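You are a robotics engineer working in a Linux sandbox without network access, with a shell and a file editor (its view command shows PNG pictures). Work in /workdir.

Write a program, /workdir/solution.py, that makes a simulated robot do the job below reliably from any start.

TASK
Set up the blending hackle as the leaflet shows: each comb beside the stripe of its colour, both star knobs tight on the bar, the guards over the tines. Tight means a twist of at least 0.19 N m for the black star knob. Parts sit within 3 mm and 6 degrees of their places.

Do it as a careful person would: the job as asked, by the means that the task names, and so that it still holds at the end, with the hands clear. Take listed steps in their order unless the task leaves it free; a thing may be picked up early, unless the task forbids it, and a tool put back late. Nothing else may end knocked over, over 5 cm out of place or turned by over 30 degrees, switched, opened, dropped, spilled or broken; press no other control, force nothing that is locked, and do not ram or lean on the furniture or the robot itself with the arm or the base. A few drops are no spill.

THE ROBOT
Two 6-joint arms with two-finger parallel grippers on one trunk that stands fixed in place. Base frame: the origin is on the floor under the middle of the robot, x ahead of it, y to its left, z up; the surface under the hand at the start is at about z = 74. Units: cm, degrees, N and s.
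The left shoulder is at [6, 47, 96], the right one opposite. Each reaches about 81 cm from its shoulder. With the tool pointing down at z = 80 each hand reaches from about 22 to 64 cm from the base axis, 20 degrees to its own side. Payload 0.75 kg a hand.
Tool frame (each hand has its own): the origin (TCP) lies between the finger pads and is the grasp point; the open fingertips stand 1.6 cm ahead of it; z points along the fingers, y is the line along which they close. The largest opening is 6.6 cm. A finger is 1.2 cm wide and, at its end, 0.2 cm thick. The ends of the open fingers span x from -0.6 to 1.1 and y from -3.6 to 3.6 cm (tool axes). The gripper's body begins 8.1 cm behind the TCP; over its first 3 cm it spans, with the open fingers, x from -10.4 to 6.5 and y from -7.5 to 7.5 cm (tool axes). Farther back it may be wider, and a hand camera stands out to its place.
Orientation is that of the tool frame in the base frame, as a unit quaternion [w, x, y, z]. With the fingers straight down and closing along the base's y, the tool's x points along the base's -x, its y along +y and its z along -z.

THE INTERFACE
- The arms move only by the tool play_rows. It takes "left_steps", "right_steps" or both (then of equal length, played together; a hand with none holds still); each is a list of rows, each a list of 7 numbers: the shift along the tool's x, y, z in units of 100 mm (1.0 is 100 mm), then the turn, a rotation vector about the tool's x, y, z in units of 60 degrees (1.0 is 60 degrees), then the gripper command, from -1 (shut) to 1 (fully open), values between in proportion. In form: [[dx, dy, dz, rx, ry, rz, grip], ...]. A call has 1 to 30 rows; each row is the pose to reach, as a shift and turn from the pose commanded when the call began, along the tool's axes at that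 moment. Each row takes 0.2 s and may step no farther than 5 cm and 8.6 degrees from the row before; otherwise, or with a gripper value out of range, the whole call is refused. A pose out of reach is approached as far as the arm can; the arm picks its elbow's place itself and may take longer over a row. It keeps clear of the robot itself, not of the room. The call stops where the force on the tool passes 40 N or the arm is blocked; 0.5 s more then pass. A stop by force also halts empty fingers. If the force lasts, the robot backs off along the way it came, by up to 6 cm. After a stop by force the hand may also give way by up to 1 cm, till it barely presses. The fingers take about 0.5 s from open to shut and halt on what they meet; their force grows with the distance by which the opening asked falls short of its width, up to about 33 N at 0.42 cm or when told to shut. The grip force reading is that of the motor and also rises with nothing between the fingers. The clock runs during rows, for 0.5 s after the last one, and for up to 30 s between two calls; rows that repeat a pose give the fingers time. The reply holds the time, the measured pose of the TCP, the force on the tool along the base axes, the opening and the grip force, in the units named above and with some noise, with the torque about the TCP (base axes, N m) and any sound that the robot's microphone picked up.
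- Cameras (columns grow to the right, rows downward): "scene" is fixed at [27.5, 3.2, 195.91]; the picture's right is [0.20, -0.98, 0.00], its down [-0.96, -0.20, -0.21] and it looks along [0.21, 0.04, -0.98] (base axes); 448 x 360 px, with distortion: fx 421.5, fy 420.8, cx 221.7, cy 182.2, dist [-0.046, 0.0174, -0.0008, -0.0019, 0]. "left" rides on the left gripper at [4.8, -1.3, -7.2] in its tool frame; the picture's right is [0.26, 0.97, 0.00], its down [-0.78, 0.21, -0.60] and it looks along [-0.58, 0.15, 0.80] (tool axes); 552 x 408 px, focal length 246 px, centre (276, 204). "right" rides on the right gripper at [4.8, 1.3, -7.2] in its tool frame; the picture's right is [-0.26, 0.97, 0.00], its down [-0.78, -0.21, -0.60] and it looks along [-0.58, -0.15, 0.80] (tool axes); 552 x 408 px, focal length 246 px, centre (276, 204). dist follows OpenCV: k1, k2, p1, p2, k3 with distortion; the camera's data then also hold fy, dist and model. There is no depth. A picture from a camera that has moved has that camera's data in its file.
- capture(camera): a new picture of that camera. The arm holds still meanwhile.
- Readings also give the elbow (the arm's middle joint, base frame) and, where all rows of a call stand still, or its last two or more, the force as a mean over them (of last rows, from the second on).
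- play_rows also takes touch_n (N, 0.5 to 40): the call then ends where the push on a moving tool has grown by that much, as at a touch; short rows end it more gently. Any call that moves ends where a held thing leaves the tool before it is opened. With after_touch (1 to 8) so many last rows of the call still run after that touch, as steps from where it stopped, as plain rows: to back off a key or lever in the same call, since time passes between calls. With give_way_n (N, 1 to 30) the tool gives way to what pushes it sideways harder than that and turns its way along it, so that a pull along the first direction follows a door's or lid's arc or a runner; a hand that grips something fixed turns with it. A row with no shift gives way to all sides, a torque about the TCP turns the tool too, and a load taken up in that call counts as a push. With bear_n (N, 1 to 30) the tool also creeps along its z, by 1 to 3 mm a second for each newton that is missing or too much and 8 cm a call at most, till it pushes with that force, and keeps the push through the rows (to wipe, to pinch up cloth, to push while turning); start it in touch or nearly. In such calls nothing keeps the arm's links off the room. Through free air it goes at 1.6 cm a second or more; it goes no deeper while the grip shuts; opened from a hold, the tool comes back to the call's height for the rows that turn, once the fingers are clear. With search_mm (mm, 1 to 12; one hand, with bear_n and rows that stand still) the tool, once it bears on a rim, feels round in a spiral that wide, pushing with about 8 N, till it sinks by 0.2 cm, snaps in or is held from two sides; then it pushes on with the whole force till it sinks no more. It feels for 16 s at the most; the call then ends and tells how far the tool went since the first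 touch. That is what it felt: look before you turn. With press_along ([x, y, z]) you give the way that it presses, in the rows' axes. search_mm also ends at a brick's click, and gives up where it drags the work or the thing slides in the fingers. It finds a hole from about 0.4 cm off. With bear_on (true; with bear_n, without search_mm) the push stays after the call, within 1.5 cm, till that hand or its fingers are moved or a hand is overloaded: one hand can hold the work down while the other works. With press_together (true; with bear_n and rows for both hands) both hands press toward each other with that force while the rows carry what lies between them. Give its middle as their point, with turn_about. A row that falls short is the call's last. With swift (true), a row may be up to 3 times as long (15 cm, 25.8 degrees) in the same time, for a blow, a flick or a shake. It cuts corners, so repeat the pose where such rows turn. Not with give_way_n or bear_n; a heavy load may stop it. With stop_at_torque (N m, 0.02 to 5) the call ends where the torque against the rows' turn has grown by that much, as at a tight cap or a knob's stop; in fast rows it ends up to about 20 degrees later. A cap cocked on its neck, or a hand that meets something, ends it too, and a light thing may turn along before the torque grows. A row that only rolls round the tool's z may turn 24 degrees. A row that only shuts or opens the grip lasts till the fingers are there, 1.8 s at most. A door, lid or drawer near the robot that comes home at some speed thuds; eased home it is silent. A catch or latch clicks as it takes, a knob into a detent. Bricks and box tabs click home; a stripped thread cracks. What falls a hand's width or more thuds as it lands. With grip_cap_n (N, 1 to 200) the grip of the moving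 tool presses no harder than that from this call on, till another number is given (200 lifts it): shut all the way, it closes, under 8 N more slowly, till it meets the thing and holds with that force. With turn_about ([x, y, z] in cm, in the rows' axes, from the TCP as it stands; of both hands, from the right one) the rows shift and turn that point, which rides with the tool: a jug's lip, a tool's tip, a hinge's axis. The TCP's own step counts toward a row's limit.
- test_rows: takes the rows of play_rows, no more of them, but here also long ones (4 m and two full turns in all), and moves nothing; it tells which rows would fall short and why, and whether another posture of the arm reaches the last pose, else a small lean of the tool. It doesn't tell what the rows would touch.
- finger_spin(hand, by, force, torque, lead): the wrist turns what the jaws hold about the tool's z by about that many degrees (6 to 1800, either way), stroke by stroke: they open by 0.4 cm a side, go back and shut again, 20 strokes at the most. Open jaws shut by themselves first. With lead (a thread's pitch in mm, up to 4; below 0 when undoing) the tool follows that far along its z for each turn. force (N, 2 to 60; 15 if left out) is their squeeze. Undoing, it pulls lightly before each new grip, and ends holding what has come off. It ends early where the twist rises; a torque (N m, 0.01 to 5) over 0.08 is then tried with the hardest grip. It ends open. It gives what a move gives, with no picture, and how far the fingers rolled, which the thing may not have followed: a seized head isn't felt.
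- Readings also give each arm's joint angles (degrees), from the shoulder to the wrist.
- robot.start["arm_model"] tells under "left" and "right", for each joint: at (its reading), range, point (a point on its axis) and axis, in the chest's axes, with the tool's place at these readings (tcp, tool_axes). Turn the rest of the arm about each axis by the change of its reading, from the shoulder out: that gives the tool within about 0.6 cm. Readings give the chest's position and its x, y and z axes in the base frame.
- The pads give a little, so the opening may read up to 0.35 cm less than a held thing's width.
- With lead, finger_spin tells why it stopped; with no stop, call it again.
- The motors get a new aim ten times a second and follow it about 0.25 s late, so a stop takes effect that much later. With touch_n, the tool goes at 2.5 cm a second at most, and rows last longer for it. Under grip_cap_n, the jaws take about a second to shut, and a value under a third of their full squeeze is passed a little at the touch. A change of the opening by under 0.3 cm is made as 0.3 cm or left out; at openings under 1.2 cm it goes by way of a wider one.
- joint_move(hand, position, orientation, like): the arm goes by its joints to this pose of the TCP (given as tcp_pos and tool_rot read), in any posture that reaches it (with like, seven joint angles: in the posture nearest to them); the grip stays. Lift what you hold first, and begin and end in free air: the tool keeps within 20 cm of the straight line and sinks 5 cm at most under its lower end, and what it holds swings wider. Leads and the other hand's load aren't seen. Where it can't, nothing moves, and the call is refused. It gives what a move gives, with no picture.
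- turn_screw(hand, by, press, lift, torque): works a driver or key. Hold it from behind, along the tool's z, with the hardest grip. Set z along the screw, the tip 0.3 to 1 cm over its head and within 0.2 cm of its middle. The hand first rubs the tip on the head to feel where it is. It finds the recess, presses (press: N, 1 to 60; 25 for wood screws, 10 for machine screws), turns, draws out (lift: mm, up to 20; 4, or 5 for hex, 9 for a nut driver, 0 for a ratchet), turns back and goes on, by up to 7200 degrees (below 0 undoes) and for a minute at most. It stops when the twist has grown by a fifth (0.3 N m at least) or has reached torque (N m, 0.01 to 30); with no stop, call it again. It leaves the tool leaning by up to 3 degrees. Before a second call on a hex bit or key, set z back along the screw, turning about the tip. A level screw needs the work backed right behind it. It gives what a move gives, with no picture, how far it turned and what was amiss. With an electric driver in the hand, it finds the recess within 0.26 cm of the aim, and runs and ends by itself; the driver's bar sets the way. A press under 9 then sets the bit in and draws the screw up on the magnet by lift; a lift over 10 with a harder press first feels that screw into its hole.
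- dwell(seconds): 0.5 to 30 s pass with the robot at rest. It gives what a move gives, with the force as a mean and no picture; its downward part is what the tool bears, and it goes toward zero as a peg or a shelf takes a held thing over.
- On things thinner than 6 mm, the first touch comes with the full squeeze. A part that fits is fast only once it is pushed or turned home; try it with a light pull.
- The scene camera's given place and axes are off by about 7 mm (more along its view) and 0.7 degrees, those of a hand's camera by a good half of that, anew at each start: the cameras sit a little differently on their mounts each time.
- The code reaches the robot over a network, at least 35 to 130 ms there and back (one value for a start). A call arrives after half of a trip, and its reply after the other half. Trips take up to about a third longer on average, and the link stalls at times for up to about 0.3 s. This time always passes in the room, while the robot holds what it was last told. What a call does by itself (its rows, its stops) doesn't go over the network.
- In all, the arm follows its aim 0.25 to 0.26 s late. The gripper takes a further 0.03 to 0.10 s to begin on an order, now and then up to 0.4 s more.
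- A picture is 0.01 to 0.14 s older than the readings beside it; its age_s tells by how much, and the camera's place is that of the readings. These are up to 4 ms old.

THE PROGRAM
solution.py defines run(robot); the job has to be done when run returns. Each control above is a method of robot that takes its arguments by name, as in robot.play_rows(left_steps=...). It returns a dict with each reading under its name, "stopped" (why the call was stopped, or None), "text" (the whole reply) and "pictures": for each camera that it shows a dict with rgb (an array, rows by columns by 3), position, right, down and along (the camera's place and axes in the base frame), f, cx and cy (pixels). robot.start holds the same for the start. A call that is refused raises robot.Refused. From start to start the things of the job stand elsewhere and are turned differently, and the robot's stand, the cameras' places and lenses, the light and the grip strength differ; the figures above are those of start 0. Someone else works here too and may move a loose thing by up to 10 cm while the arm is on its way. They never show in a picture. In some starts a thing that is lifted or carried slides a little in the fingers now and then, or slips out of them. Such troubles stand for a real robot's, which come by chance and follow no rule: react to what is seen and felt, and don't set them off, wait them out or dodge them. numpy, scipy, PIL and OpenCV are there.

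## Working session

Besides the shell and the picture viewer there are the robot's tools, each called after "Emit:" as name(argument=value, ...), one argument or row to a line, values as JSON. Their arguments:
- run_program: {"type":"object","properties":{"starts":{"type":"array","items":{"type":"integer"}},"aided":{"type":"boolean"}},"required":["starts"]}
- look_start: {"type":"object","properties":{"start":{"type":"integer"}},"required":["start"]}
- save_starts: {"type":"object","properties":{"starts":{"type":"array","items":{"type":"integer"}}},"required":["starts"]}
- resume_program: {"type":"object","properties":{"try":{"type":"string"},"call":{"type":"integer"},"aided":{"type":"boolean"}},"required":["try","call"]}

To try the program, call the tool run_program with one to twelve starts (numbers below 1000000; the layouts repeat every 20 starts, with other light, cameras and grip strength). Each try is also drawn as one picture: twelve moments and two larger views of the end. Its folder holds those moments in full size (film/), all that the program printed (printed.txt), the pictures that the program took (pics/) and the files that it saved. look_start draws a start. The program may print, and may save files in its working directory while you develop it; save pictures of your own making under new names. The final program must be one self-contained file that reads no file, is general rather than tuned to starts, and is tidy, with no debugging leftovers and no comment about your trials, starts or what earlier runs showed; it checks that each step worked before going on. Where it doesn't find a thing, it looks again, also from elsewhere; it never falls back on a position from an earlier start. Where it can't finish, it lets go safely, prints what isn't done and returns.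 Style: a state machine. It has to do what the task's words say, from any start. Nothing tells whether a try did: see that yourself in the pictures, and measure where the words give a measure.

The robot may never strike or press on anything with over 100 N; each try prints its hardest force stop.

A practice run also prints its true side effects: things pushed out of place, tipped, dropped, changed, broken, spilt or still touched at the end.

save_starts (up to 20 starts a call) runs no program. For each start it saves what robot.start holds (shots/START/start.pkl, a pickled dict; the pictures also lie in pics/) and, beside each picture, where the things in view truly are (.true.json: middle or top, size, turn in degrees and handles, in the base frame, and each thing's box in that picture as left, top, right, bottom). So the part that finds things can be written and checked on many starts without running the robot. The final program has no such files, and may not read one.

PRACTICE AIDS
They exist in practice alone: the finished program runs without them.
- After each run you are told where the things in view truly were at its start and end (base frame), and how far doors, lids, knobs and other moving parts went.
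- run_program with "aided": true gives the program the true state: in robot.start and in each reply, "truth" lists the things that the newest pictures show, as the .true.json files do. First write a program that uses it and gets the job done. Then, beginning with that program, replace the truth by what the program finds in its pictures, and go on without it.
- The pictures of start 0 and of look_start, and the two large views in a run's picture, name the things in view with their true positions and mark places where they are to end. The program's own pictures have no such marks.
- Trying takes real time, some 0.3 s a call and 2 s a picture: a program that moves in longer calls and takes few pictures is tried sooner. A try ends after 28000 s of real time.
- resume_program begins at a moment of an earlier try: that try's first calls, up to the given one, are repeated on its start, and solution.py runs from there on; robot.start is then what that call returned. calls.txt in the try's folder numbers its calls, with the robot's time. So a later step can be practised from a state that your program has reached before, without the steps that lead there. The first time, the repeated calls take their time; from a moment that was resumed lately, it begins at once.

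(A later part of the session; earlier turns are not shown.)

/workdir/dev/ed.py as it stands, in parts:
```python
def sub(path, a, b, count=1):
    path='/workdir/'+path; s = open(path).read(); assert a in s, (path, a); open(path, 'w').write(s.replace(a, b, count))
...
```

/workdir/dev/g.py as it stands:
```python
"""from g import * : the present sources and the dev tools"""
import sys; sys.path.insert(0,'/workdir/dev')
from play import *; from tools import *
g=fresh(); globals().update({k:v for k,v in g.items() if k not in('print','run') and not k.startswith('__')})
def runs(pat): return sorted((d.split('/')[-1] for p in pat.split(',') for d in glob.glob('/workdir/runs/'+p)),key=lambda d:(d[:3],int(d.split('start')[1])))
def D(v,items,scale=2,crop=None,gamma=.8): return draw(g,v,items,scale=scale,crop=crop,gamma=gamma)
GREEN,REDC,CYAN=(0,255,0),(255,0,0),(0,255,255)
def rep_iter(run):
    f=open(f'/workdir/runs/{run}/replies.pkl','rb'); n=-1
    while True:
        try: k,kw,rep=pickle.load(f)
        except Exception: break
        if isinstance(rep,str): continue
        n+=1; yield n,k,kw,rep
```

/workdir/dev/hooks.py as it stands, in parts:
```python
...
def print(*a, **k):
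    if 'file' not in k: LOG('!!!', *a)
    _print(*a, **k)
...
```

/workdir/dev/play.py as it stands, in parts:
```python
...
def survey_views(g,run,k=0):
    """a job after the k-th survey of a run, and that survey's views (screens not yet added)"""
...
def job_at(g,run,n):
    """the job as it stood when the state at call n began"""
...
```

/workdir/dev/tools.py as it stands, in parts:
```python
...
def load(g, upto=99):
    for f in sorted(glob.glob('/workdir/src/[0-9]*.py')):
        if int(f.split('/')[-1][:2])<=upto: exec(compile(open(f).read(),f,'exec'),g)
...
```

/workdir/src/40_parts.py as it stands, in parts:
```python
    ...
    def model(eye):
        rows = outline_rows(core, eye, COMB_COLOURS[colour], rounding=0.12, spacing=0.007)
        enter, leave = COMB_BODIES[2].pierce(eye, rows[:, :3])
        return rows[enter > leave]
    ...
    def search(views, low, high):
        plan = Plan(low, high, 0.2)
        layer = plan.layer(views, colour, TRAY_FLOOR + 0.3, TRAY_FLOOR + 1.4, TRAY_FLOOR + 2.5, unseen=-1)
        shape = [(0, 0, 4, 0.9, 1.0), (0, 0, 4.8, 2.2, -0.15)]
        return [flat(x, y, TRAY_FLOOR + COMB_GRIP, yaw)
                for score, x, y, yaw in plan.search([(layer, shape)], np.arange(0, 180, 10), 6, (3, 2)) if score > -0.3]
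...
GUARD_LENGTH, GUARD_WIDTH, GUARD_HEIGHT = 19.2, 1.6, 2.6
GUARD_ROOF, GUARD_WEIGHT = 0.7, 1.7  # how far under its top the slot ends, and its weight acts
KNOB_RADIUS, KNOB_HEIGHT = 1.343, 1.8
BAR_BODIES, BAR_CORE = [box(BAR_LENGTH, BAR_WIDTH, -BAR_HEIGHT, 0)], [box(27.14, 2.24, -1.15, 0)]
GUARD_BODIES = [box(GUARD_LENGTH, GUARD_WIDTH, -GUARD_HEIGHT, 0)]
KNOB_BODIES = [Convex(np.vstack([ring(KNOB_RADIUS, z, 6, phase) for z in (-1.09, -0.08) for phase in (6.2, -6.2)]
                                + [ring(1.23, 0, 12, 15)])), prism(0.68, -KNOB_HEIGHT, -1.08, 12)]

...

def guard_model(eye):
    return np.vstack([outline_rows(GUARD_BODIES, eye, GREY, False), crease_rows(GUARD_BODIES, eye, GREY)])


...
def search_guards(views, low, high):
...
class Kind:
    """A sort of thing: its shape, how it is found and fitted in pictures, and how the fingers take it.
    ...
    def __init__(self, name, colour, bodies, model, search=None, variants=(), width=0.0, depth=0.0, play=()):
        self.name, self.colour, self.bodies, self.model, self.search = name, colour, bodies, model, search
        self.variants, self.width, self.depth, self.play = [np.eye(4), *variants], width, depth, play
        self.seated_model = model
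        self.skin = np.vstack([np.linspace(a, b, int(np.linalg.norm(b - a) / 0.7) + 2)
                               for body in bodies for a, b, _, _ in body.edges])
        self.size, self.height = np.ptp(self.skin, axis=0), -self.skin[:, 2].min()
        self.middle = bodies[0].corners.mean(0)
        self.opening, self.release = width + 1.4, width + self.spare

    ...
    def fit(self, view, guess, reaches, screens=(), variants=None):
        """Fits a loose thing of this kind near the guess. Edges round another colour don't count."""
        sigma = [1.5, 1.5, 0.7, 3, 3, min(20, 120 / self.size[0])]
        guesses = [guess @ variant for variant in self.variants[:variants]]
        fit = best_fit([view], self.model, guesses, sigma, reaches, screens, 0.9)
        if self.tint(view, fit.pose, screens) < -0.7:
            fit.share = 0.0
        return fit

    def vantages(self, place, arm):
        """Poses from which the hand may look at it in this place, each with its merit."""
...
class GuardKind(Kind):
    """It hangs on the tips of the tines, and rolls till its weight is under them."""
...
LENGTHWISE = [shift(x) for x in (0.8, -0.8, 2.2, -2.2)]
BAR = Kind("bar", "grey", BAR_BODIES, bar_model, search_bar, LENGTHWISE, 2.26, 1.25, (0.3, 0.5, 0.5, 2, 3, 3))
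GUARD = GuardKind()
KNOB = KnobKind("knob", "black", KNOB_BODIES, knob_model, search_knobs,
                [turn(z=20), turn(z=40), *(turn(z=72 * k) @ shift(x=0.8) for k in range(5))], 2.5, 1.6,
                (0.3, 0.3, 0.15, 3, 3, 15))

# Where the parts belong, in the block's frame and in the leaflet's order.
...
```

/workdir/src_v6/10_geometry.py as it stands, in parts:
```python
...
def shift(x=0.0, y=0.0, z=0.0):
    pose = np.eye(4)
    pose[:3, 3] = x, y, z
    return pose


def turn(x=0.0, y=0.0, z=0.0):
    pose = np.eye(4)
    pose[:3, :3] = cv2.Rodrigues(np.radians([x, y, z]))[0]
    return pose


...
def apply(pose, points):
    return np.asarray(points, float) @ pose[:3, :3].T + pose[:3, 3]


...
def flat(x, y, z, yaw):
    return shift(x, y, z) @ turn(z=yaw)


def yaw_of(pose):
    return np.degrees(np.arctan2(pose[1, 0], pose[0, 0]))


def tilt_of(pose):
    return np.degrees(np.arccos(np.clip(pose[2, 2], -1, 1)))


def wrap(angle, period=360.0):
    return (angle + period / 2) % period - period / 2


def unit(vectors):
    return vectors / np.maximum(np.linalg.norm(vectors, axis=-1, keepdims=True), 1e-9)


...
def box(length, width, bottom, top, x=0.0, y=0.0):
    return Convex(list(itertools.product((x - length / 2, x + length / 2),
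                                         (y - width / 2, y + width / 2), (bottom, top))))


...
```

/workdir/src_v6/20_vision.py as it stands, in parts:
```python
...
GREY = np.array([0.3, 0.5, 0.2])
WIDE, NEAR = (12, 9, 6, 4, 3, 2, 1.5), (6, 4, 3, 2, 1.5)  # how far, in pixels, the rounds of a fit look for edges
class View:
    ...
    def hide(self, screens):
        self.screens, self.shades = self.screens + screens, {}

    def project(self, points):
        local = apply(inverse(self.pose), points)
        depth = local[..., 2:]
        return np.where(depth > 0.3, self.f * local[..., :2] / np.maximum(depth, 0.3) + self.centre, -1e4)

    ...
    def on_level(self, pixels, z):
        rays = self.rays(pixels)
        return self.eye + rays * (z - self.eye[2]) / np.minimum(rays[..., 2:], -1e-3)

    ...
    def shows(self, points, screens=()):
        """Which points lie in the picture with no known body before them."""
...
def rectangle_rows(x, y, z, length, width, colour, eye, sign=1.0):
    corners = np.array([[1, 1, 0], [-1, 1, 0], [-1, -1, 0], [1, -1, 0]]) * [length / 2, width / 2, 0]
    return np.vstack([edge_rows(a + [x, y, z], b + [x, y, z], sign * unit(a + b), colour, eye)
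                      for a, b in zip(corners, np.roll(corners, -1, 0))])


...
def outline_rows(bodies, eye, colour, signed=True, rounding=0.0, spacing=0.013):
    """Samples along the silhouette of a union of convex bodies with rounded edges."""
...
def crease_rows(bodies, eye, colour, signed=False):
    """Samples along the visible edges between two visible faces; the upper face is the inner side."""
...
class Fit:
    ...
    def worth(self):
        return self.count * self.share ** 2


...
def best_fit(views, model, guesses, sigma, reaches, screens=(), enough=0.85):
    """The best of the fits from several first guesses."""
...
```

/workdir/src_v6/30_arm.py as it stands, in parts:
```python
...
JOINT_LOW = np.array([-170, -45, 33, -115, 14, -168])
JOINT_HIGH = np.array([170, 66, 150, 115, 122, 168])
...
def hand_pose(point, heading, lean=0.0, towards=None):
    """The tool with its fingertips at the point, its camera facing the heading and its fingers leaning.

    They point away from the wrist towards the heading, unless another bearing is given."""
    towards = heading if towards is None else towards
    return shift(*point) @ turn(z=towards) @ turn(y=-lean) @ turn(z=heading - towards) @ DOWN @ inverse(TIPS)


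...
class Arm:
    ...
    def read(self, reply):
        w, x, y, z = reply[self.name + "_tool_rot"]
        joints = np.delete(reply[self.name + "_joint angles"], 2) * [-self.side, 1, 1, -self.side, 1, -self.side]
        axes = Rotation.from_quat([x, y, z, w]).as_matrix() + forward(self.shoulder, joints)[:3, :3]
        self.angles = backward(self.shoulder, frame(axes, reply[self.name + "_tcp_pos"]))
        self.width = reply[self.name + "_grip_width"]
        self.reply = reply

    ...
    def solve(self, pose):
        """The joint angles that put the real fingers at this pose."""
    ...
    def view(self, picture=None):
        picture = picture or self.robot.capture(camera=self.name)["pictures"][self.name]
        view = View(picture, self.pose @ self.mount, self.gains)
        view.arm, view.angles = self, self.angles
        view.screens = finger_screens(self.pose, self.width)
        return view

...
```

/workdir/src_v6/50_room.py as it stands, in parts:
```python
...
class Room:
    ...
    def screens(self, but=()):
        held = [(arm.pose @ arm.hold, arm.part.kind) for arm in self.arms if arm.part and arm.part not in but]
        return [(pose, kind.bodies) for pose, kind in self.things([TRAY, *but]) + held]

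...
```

View /workdir/tmp/a.png

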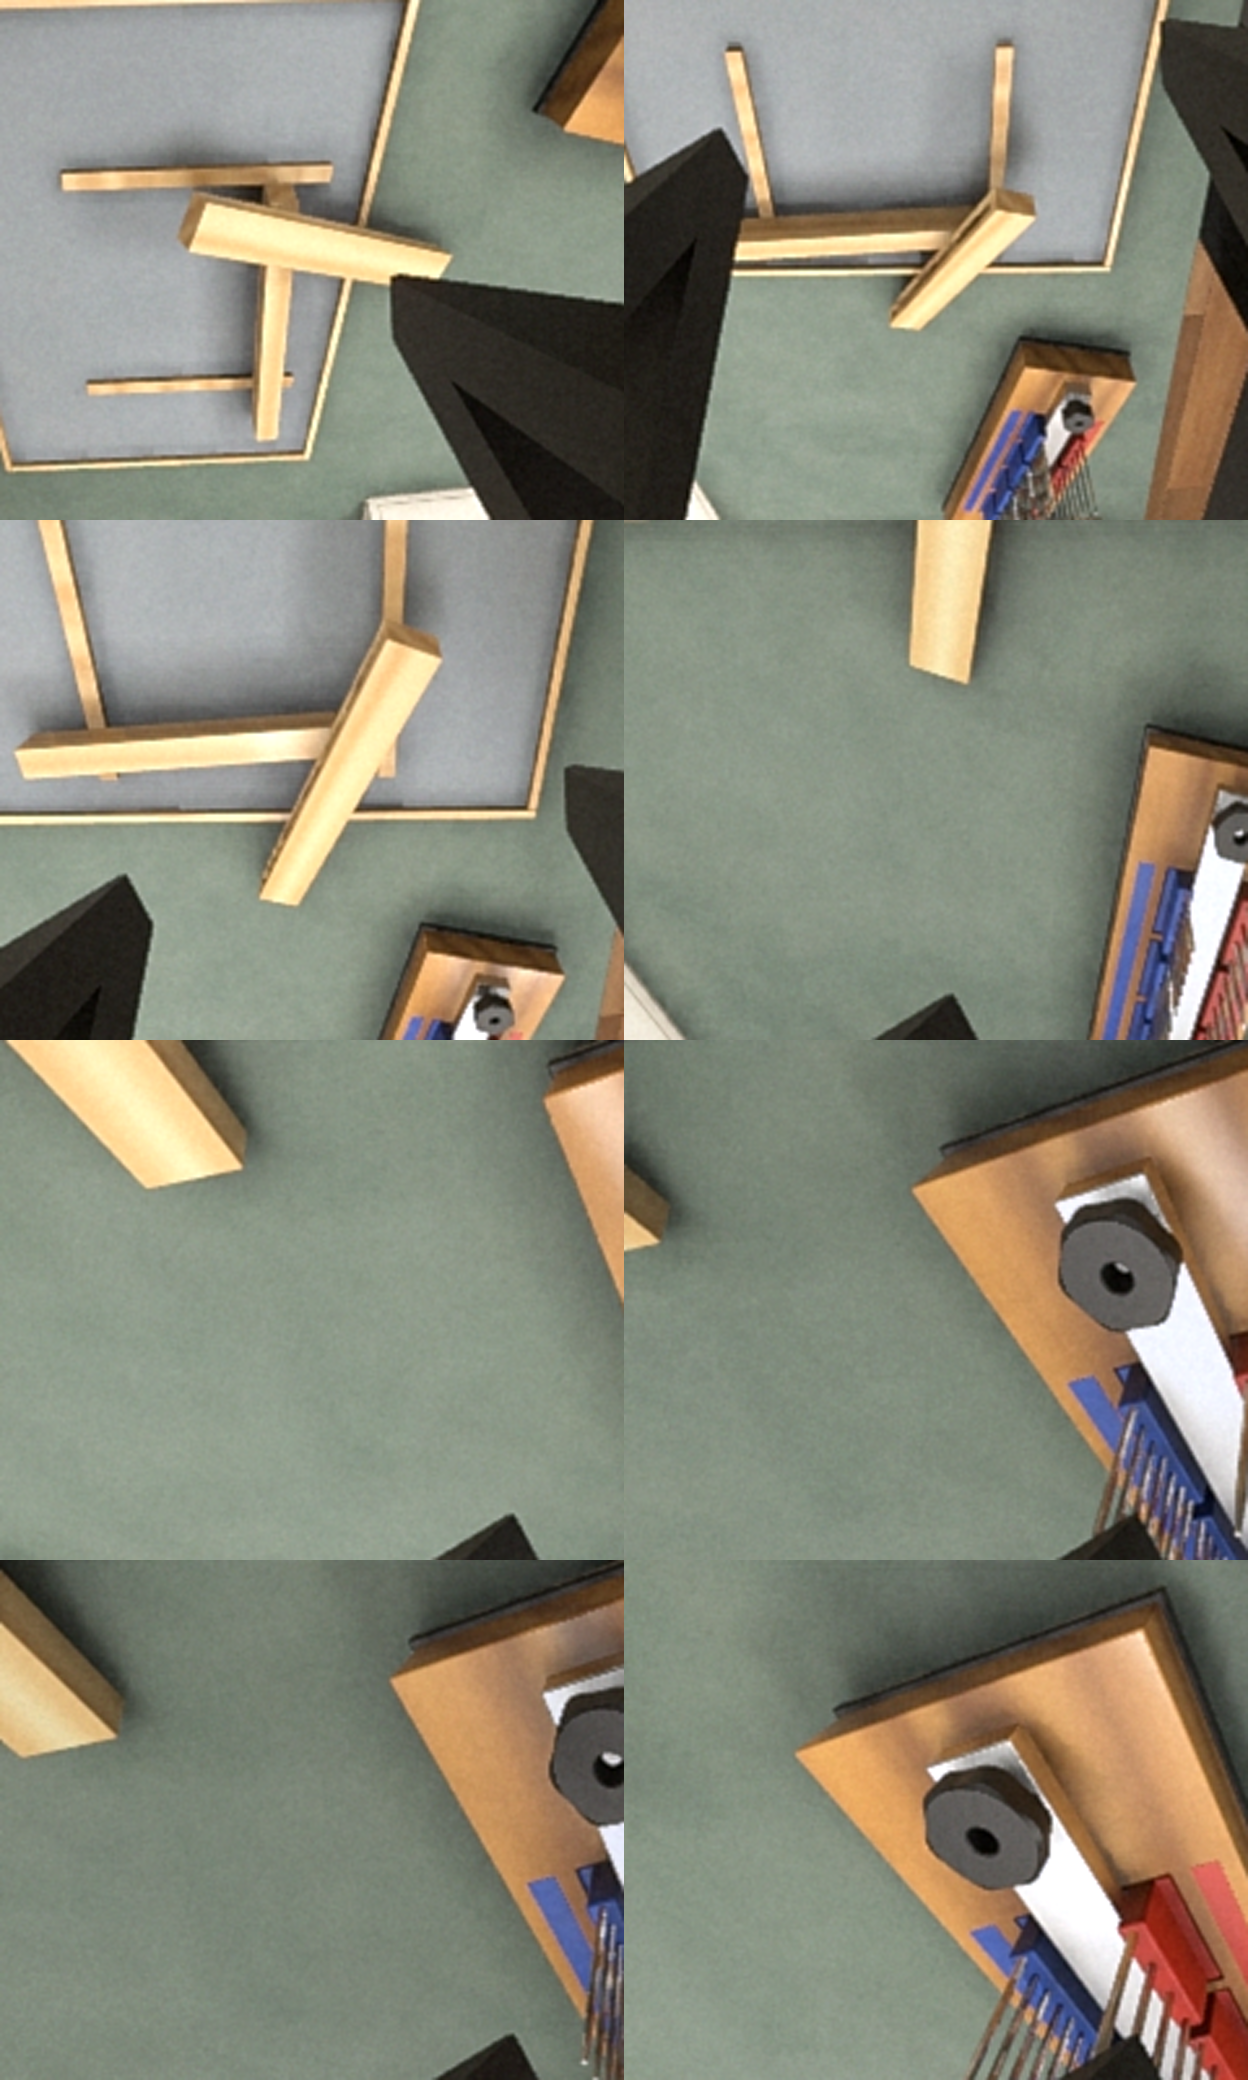

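```bash
cd /workdir; cat > tmp/h1.py <<'E'
import sys; sys.path.insert(0,'/workdir/dev')
from g import *
import itertools
j=job_at(g,'033_start312',747)
for a in j.arms: a.errors[:]=0
print(j.block[:3,3], yaw_of(j.block), j.edge)
def marg(a,p):
    q=a.solve(p); return min((q-JOINT_LOW).min(),(JOINT_HIGH-q).min()),q
for leanA,leanB in ((0,22),(12,22),(25,22),(12,30)):
  for way in (1,-1):
    res=[]
    for x,y,z,yaw,roll in itertools.product((36,40,44,48),(-18,-12,-6,0,6,12,18),(92,),(60,75,90,105,120),(30,45,60)):
        G=flat(x,y,z,yaw)@turn(x=-way*roll)
        A=G@hand_pose((-5.5,0,-.5),0,leanA); B=G@turn(x=way*90)@turn(z=180)@hand_pose((-5.5,0,-.5),0,leanB)
        (ma,qa),(mb,qb)=marg(j.right,A),marg(j.left,B); mc=marg(j.left,B@shift(z=-9))[0]
        res.append((min(ma,mb,mc),x,y,yaw,roll,qa,qb))
    for X in (40,44,48):
        r=max((r for r in res if r[1]==X),key=lambda r:r[0]); print(leanA,leanB,way,'%.0f'%r[0],r[1:5],r[5].round(),r[6].round(), sum(r[0]>3 for r in res if r[1]==X))
E
python tmp/h1.py; cat > tmp/h2.py <<'E'
import re,glob,numpy as np
sh=[];rest=[]
for f in glob.glob('/workdir/runs/03[0-3]*/log.txt')+glob.glob('/workdir/runs/028*/log.txt'):
    t=open(f).read()
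    m=re.search(r'guard edge [\d.]+ \n((?:      \[.*\n)+)',t)
    if not m: continue
    L=[(float(l.split()[-2]),int(l.split()[-1]),np.array(re.search(r'\[(.*)\]',l).group(1).split(),float)) for l in m.group(1).strip().split('\n')]
    L.sort(key=lambda r:-r[1]*r[0]**2); got=[]
    for r in L:
        if all(abs(r[2][1]-q[2][1])>2 for q in got): got.append(r)
    sh+= [r[0] for r in got[:2]]; rest+=[r[0] for r in got[2:]]
print(np.sort(sh)[:12],len(sh),np.sort(rest)[-12:])
s=[float(x) for f in glob.glob('/workdir/runs/03[0-3]*/log.txt') if '312' not in f for x in re.findall(r'sight #\d+. share ([\d.]+) n \d+ guard',open(f).read())]; print(np.sort(s)[:10],len(s))
E
python tmp/h2.py
```

```text
[35.11 -1.11 77.6 ] -108.06876216399654 21.625
0 22 1 31 (40, 6, 105, 60) [ 68.  33.  88. -77.  45.  16.] [-33.  29.  82. -38.  76.  48.] 25
0 22 1 25 (44, 6, 105, 60) [ 63.  35.  83. -76.  42.  11.] [-30.  35.  70. -37.  81.  47.] 17
0 22 1 19 (48, 6, 120, 45) [ 52.  38.  69. -29.  33. -49.] [-26.  40.  67. -49.  82.  37.] 9
0 22 -1 18 (40, -18, 90, 30) [ 28.  34.  71.  14. 102. -62.] [-72.  48.  61.  70.  44. -12.] 15
0 22 -1 14 (44, -18, 60, 45) [ 20.  37.  71.  33. 102. -42.] [-55.  51.  47.  -6.  33.  78.] 10
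0 22 -1 10 (48, -12, 60, 45) [ 24.  52.  43.  38. 111. -31.] [-48.  45.  58. -18.  29.  93.] 2
12 22 1 27 (40, 6, 120, 30) [ 53.  32.  75.   0.  41. -70.] [-27.  34.  88. -62.  82.  44.] 22
12 22 1 24 (44, 6, 120, 30) [ 50.  37.  66.   3.  45. -75.] [-25.  40.  76. -61.  86.  40.] 15
12 22 1 19 (48, 12, 120, 45) [ 52.  46.  55.  -7.  33. -69.] [-19.  36.  76. -48.  84.  44.] 8
12 22 -1 26 (40, -12, 60, 60) [ 22.  35.  85.  53.  94. -44.] [-53.  40.  61. -14.  44.  80.] 21
12 22 -1 19 (44, -6, 60, 60) [ 26.  47.  62.  56.  97. -34.] [-46.  36.  69. -20.  43.  92.] 14
12 22 -1 14 (48, -12, 60, 45) [ 21.  42.  63.  42.  95. -38.] [-48.  45.  58. -18.  29.  93.] 7
25 22 1 24 (40, 12, 120, 30) [ 52.  40.  62.  19.  43. -85.] [-20.  30.  95. -59.  86.  50.] 18
25 22 1 24 (44, 6, 120, 30) [ 44.  36.  69.  26.  43. -97.] [-25.  40.  76. -61.  86.  40.] 14
25 22 1 16 (48, 12, 120, 45) [  47.   45.   59.   26.   30. -101.] [-19.  36.  76. -48.  84.  44.] 4
25 22 -1 26 (40, -12, 60, 60) [ 19.  29.  98.  61.  83. -51.] [-53.  40.  61. -14.  44.  80.] 32
25 22 -1 28 (44, -6, 60, 60) [ 24.  38.  80.  63.  84. -42.] [-46.  36.  69. -20.  43.  92.] 22
25 22 -1 21 (48, -6, 60, 60) [ 22.  45.  66.  62.  88. -37.] [-42.  43.  57. -21.  49.  93.] 13
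12 30 1 27 (40, 6, 120, 30) [ 53.  32.  75.   0.  41. -70.] [-26.  30.  96. -69.  75.  50.] 29
12 30 1 29 (44, 6, 120, 30) [ 50.  37.  66.   3.  45. -75.] [-24.  36.  86. -67.  79.  46.] 20
12 30 1 21 (48, 6, 120, 30) [ 46.  43.  54.   5.  51. -79.] [-22.  42.  73. -65.  83.  41.] 13
12 30 -1 26 (40, -12, 60, 60) [ 22.  35.  85.  53.  94. -44.] [-50.  40.  64. -29.  42.  94.] 22
12 30 -1 19 (44, -6, 60, 60) [ 26.  47.  62.  56.  97. -34.] [-42.  37.  70. -35.  44. 105.] 14
12 30 -1 18 (48, -12, 60, 45) [ 21.  42.  63.  42.  95. -38.] [-45.  46.  59. -38.  32. 113.] 6
[0.96 0.96 0.96 0.96 0.96 0.96 0.97 0.97 0.97 0.97 0.97 0.97] 48 [0.67 0.69 0.69 0.69 0.7  0.7  0.7  0.71 0.72 0.74 0.81 0.92]
[0.91 0.91 0.93 0.94 0.95 0.95 0.95 0.95 0.96 0.96] 29
```

```bash
cd /workdir; cp -r src src_v6b; cat > tmp/e1.py <<'E'
import sys; sys.path.insert(0,'/workdir/dev')
from ed import *
P='/workdir/src/40_parts.py'
sub(P,'''GUARD_BODIES = [box(GUARD_LENGTH, GUARD_WIDTH, -GUARD_HEIGHT, 0)]
''','''GUARD_BODIES = [box(GUARD_LENGTH, GUARD_WIDTH, -GUARD_HEIGHT, 0)]
SIDEWAYS_BODIES = [box(GUARD_LENGTH, GUARD_HEIGHT, -GUARD_WIDTH, 0)]
''')
sub(P,'''def guard_model(eye):
    return np.vstack([outline_rows(GUARD_BODIES, eye, GREY, False), crease_rows(GUARD_BODIES, eye, GREY)])
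''','''def guard_model(eye, bodies=GUARD_BODIES):
    return np.vstack([outline_rows(bodies, eye, GREY, False), crease_rows(bodies, eye, GREY)])


def sideways_model(eye):
    return guard_model(eye, SIDEWAYS_BODIES)


def upturned_model(eye):
    return np.vstack([guard_model(eye), rectangle_rows(0, 0, 0, *GUARD_SLOT, GREY, eye, -1)])
''')
sub(P,'''GUARD_ROOF, GUARD_WEIGHT =''','''GUARD_SLOT = (18.4, 0.8)
GUARD_ROOF, GUARD_WEIGHT =''')
sub(P,'''        self.seated_model = model
        self.skin''','''        self.seated_model, self.forms = model, [self]
        self.skin''')
sub(P,'''            fit.share = 0.0
        return fit
''','''            fit.share = 0.0
        fit.kind = self
        return fit
''')
sub(P,'''GUARD = GuardKind()
''','''GUARD = GuardKind()
UPTURNED = Kind("upturned guard", "wood", GUARD_BODIES, upturned_model, None, LENGTHWISE, 1.5, 1.9, GUARD.play)
SIDEWAYS = Kind("guard on its side", "wood", SIDEWAYS_BODIES, sideways_model, None, LENGTHWISE, 2.5, 1.45, GUARD.play)
GUARD.forms = UPTURNED.forms = SIDEWAYS.forms = [GUARD, UPTURNED, SIDEWAYS]
''')
E
python tmp/e1.py; cat > tmp/f2.py <<'E'
import sys,time; sys.path.insert(0,'/workdir/dev')
from g import *
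def along(view,pose,form,heights):
    a,b=(view.on_level(p,z) for p,z in zip(view.project(apply(pose,[[-9,0,-1],[9,0,-1]])),heights))
    d=b-a
    return shift(*(a+b)/2)@turn(z=np.degrees(np.arctan2(d[1],d[0])))@turn(y=-np.degrees(np.arcsin(unit(d)[2])))@shift(*-form.middle)
for k in range(2,7):
    j,V=survey_views(g,'033_start312',k)[:2]; V=V[:8]; j.loose=[]
    for v in V: v.hide(j.screens())
    G=search_guards(V,(j.edge+.5,-66),(j.edge+46,58))
    print('survey',k,[(q[:2,3].round(),yaw_of(q).round()) for q in G])
    for guess in G:
        if np.linalg.norm(guess[:2,3]-[41,-28.3])>6 or abs(wrap(yaw_of(guess)-61,180))>25: continue
        points=apply(guess,GUARD.model(np.array([0,10.,30])) [:,:3])
        ranked=sorted(V,key=lambda v:-v.shows(points).mean()/np.linalg.norm(v.eye-guess[:3,3]))
        for v in ranked[:3]:
            t=time.time(); out=[]
            for form in (GUARD,SIDEWAYS):
                for h in ((76,76),(75,80),(80,75),(79,79)):
                    f=best_fit([v],form.model,[along(v,guess,form,h)@x for x in form.variants],[2,2,2,6,8,8],WIDE,(),.9)
                    out.append((f.worth(),form.name[:7],h,f))
            out.sort(key=lambda o:-o[0])
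            print(' ',v.n,'%.1fs'%(time.time()-t),[(o[1],o[2],'%.2f %d'%(o[3].share,o[3].count)) for o in out[:3]],apply(out[0][3].pose,[0,0,-.8]).round(1),'%.0f %.0f'%(yaw_of(out[0][3].pose),tilt_of(out[0][3].pose)))
E
python tmp/f2.py
```

```text
survey 2 [(array([ 47., -31.]), np.float64(177.0)), (array([ 40., -28.]), np.float64(66.0)), (array([50., 42.]), np.float64(0.0)), (array([ 56., -32.]), np.float64(177.0)), (array([ 52., -36.]), np.float64(84.0)), (array([41., 42.]), np.float64(0.0))]Traceback (most recent call last):
  File "/workdir/tmp/e1.py", line 4, in <module>
    sub(P,'''GUARD_BODIES = [box(GUARD_LENGTH, GUARD_WIDTH, -GUARD_HEIGHT, 0)]
    ~~~^^^^^^^^^^^^^^^^^^^^^^^^^^^^^^^^^^^^^^^^^^^^^^^^^^^^^^^^^^^^^^^^^^^^^^^
    ''','''GUARD_BODIES = [box(GUARD_LENGTH, GUARD_WIDTH, -GUARD_HEIGHT, 0)]
    ^^^^^^^^^^^^^^^^^^^^^^^^^^^^^^^^^^^^^^^^^^^^^^^^^^^^^^^^^^^^^^^^^^^^^^^^
    SIDEWAYS_BODIES = [box(GUARD_LENGTH, GUARD_HEIGHT, -GUARD_WIDTH, 0)]
    ^^^^^^^^^^^^^^^^^^^^^^^^^^^^^^^^^^^^^^^^^^^^^^^^^^^^^^^^^^^^^^^^^^^^
    ''')
    ^^^^
  File "/workdir/dev/ed.py", line 2, in sub
    path='/workdir/'+path; s = open(path).read(); assert a in s, (path, a); open(path, 'w').write(s.replace(a, b, count))
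                               ~~~~^^^^^^
FileNotFoundError: [Errno 2] No such file or directory: '/workdir//workdir/src/40_parts.py'
Traceback (most recent call last):
  File "/workdir/tmp/f2.py", line 18, in <module>
    for form in (GUARD,SIDEWAYS):
                       ^^^^^^^^
NameError: name 'SIDEWAYS' is not defined
```

```bash
cd /workdir; diff -r src src_v6b && echo same; sed -i "s#/workdir/src/40_parts.py#src/40_parts.py#" tmp/e1.py; python tmp/e1.py && python tmp/f2.py 2>&1 | sed 's/np.float64//g; s/array//g' | cut -c1-230
```

```text
same
survey 2 [(([ 47., -31.]), (177.0)), (([ 40., -28.]), (66.0)), (([50., 42.]), (0.0)), (([ 56., -32.]), (177.0)), (([ 52., -36.]), (84.0)), (([41., 42.]), (0.0))]
  732 0.6s [('guard o', (80, 75), '0.90 104'), ('guard o', (79, 79), '0.86 102'), ('guard o', (76, 76), '0.93 74')] [ 40.1 -27.8  77. ] 61 17
  729 0.6s [('guard o', (76, 76), '0.96 70'), ('guard o', (80, 75), '0.96 70'), ('guard o', (79, 79), '0.62 50')] [ 40.2 -27.5  77.2] 61 19
  726 0.6s [('guard o', (76, 76), '0.98 91'), ('guard o', (80, 75), '0.98 91'), ('guard o', (79, 79), '0.84 81')] [ 40.4 -28.1  77.5] 62 20
survey 3 [(([ 47., -31.]), (177.0)), (([ 40., -28.]), (66.0)), (([ 56., -32.]), (177.0)), (([32., 57.]), (0.0)), (([ 52., -36.]), (84.0)), (([ 49., -52.]), (174.0))]
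  757 0.5s [('guard o', (75, 80), '0.85 107'), ('guard o', (80, 75), '0.94 84'), ('guard o', (79, 79), '0.93 83')] [ 40.1 -28.1  77.2] 61 17
  751 0.5s [('guard o', (76, 76), '0.97 106'), ('guard o', (80, 75), '0.97 106'), ('guard o', (79, 79), '0.96 105')] [ 40.4 -28.2  77.5] 62 20
  754 0.6s [('guard o', (76, 76), '0.97 85'), ('guard o', (79, 79), '0.97 85'), ('guard o', (80, 75), '0.95 84')] [ 40.2 -27.9  77.5] 61 19
survey 4 [(([ 46., -31.]), (177.0)), (([ 40., -28.]), (63.0)), (([ 55., -31.]), (177.0)), (([31., 57.]), (0.0)), (([ 52., -36.]), (87.0)), (([ 36., -38.]), (87.0))]
  784 0.5s [('guard o', (75, 80), '0.94 114'), ('guard o', (76, 76), '0.93 113'), ('guard o', (80, 75), '0.93 113')] [ 39.7 -27.3  75.8] 59 13
  778 0.5s [('guard o', (76, 76), '0.88 102'), ('guard o', (79, 79), '0.95 78'), ('guard o', (80, 75), '0.94 77')] [ 40.3 -28.1  77.6] 62 20
  786 0.6s [('guard o', (80, 75), '0.96 69'), ('guard o', (79, 79), '0.90 62'), ('guard', (79, 79), '0.77 51')] [ 40.2 -28.   78.1] 62 20
survey 5 [(([ 47., -31.]), (177.0)), (([ 40., -28.]), (66.0)), (([ 56., -32.]), (177.0)), (([ 52., -36.]), (84.0)), (([50., 42.]), (0.0)), (([31., 57.]), (0.0))]
  811 0.6s [('guard o', (80, 75), '0.95 119'), ('guard o', (76, 76), '0.94 118'), ('guard o', (79, 79), '0.90 111')] [ 40.2 -28.2  77.8] 62 20
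  805 0.6s [('guard o', (76, 76), '0.99 106'), ('guard o', (80, 75), '0.99 105'), ('guard o', (79, 79), '0.89 98')] [ 40.4 -28.2  77.5] 62 20
  808 0.6s [('guard o', (79, 79), '0.96 79'), ('guard o', (76, 76), '0.96 78'), ('guard o', (80, 75), '0.95 78')] [ 40.2 -28.   77.7] 61 20
survey 6 [(([ 47., -31.]), (177.0)), (([ 40., -28.]), (66.0)), (([ 56., -32.]), (177.0)), (([ 52., -36.]), (84.0)), (([50., 42.]), (0.0)), (([27., 34.]), (90.0))]
  839 0.6s [('guard o', (80, 75), '0.97 119'), ('guard o', (79, 79), '0.92 113'), ('guard', (80, 75), '0.83 100')] [ 40.2 -28.2  77.8] 61 20
  833 0.6s [('guard o', (76, 76), '0.98 103'), ('guard o', (80, 75), '0.98 103'), ('guard o', (75, 80), '0.92 97')] [ 40.4 -28.1  77.5] 62 20
  836 0.6s [('guard o', (76, 76), '0.93 75'), ('guard o', (80, 75), '0.93 75'), ('guard o', (79, 79), '0.93 75')] [ 40.2 -27.7  77.4] 61 19
```

```bash
cd /workdir; python - <<'E'
import json,glob,re
names=set()
for s in range(20):
    for f in glob.glob(f'shots/{s}/pics/*scene*.true.json'):
        T=json.load(open(f)); T=T.get('things',T) if isinstance(T,dict) else T
        names|={t['name'] for t in T}
        if s<20: print(s,[(t['name'][:8],t['centre'],t['size'],t['yaw']) for t in T if not re.search('comb|guard|knob|bar|block',t['name'])], [ (t['centre'][:2],t['yaw']) for t in T if 'guard' in t['name']])
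print(names)
E
grep -h "guard edge" runs/028*/log.txt runs/033*/log.txt | awk '{print $NF}' | sort -n | uniq | tr '\n' ' '; grep -n "WORK_DEPTH" src/*.py; sed -n 14,60p src/60_tow.py
```

```text
0 [] [([53.0, -28.5], -8.0), ([51.6, -32.9], -8.0)]
1 [] [([43.0, -30.5], -7.0), ([42.4, -36.0], -7.0)]
2 [] [([62.7, -32.0], 170.0), ([54.4, -38.0], -13.0)]
3 [] [([50.9, -30.8], 2.0), ([51.0, -36.3], 2.0)]
4 [] [([49.2, -31.1], -6.0), ([43.5, -35.9], 178.0)]
5 [] [([48.2, -33.7], -1.0), ([48.1, -39.2], -1.0)]
6 [] [([45.1, -32.0], -9.0), ([44.3, -37.5], -9.0)]
7 [] [([47.7, -32.1], -1.0), ([47.6, -37.6], -1.0)]
8 [] [([56.6, -31.0], -3.0), ([56.3, -36.5], -3.0)]
9 [] [([46.5, -32.8], -2.0), ([46.3, -38.3], -2.0)]
10 [] [([54.1, -30.2], -5.0), ([53.7, -35.7], -5.0)]
11 [] [([39.1, -32.5], 1.0), ([39.2, -38.0], 1.0)]
12 [] [([47.5, -31.1], -2.0), ([44.5, -41.7], -5.0)]
13 [] [([48.1, -33.0], 5.0), ([48.6, -38.5], 5.0)]
14 [] [([47.1, -38.8], 8.0), ([45.9, -42.7], 5.0)]
15 [] [([45.4, -35.7], 1.0), ([50.9, -40.5], -8.0)]
16 [] [([48.8, -27.6], 5.0), ([47.7, -33.0], 7.0)]
17 [] [([54.3, -42.5], -11.0), ([49.3, -46.8], -23.0)]
18 [] [([53.2, -30.0], 0.0), ([57.3, -35.8], 163.0)]
19 [] [([51.0, -31.4], 4.0), ([51.4, -36.9], 4.0)]
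{'hackle block', 'hackle bar tray', 'hackle comb tray', 'fine blue comb', 'black star knob', 'coarse red comb', 'clamp bar', 'tine guard'}
17.4 21.6 21.9 22.4 22.6 26.6 26.9 27.1 27.6 31.6 32.1 32.4 32.6 src/50_room.py:5:WORK_DEPTH = 35.0  # things are put no farther than this behind the table's edge
src/60_tow.py:52:        front, rear = min(outline.real.min(), edge) - 0.3, max(outline.real.max() + 0.3, edge + WORK_DEPTH)

    Level points and directions are complex numbers here."""

    STEP, SWING = 2.0, 25.0  # cm of a step; how far from the pulled stud the block pivots
    OUTLINE = np.r_[np.add.outer(np.linspace(-14.7, 14.7, 25), [5j, -5j]).ravel(),
                    np.add.outer(np.linspace(-5j, 5j, 9), [14.7, -14.7]).ravel()]

    def __init__(self, room, but=()):
        self.room, self.gap = room, room.open_ground([BLOCK, *but])

    @staticmethod
    def overreach(arm, tips, z, heading, lean=LEAN):
        back, up = (HAND + TIPS[2, 3]) * np.array([np.sin(np.radians(lean)), np.cos(np.radians(lean))])
        return np.hypot(np.abs(tips - back * heading - complex(*arm.shoulder[:2])), z + up - arm.shoulder[2]) - 58.5

    def fault(self, centre, axis):
        """By how many cm the block misses a good place for the work."""
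        left, right = self.room.arms
        axis = np.where(axis.imag < 0, -axis, axis)
        outline, relay = centre[:, None] + axis[:, None] * self.OUTLINE, centre - 1j * RELAY * axis
        faults = [self.room.front + 1.2 - outline.real.min(1), 1.2 - self.gap(outline).min(1),
                  self.overreach(right, relay, TABLE, axis, 28),
                  self.overreach(left, relay + BAR_GRIP * axis, SAFE, -axis, BAR_LEAN),
                  self.overreach(right, relay - BAR_GRIP * axis, SAFE, axis, BAR_LEAN)]
        for side in (1, -1):
            row, stroke = centre + side * 1j * POCKET_Y * axis, np.exp(side * 1j * np.radians(STROKE))
            faults += [self.overreach(left, row + POCKET_X[0] * axis, BLOCK_TOP + 7, -axis, 30),
                       self.overreach(right, row - GUARD_GRIP * axis, SAFE + 1.5, axis),
                       self.overreach(left, centre + STUD_X * axis, BLOCK_TOP + 4, -axis * stroke),
                       self.overreach(right, centre - STUD_X * axis, BLOCK_TOP + 4, axis * stroke)]
        return np.linalg.norm(np.maximum(faults, 0), axis=0)

    def plan(self):
        """The fault that the best series of pulls leaves, and its first pull: arm, stud, heading, length."""
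        block, edge = self.room.block, self.room.front
        centre, axis = np.array([complex(*block[:2, 3])]), np.array([complex(*block[:2, 0])])
        outline = centre + axis * self.OUTLINE
        least_gap = min(self.gap(outline).min() - 0.25, 0.3)
        front, rear = min(outline.real.min(), edge) - 0.3, max(outline.real.max() + 0.3, edge + WORK_DEPTH)
        pulls = np.array(list(itertools.product((1, -1), (1, -1), range(0, 360, 15))))
        cost, first = np.zeros(1), np.zeros((1, 4))
        fault = self.fault(centre, axis)[0]
        best = 3 * fault, fault, None
        for depth in range(5 if fault > 0.9 else 0):
            spare = min(depth, 1)  # later pulls keep off the limits, so that they are still possible in their turn
            node, pull = np.divmod(np.arange(len(centre) * len(pulls)), len(pulls))
            state, reached = (centre[node], axis[node], cost[node] + 1, first[node], pulls[pull]), []
```

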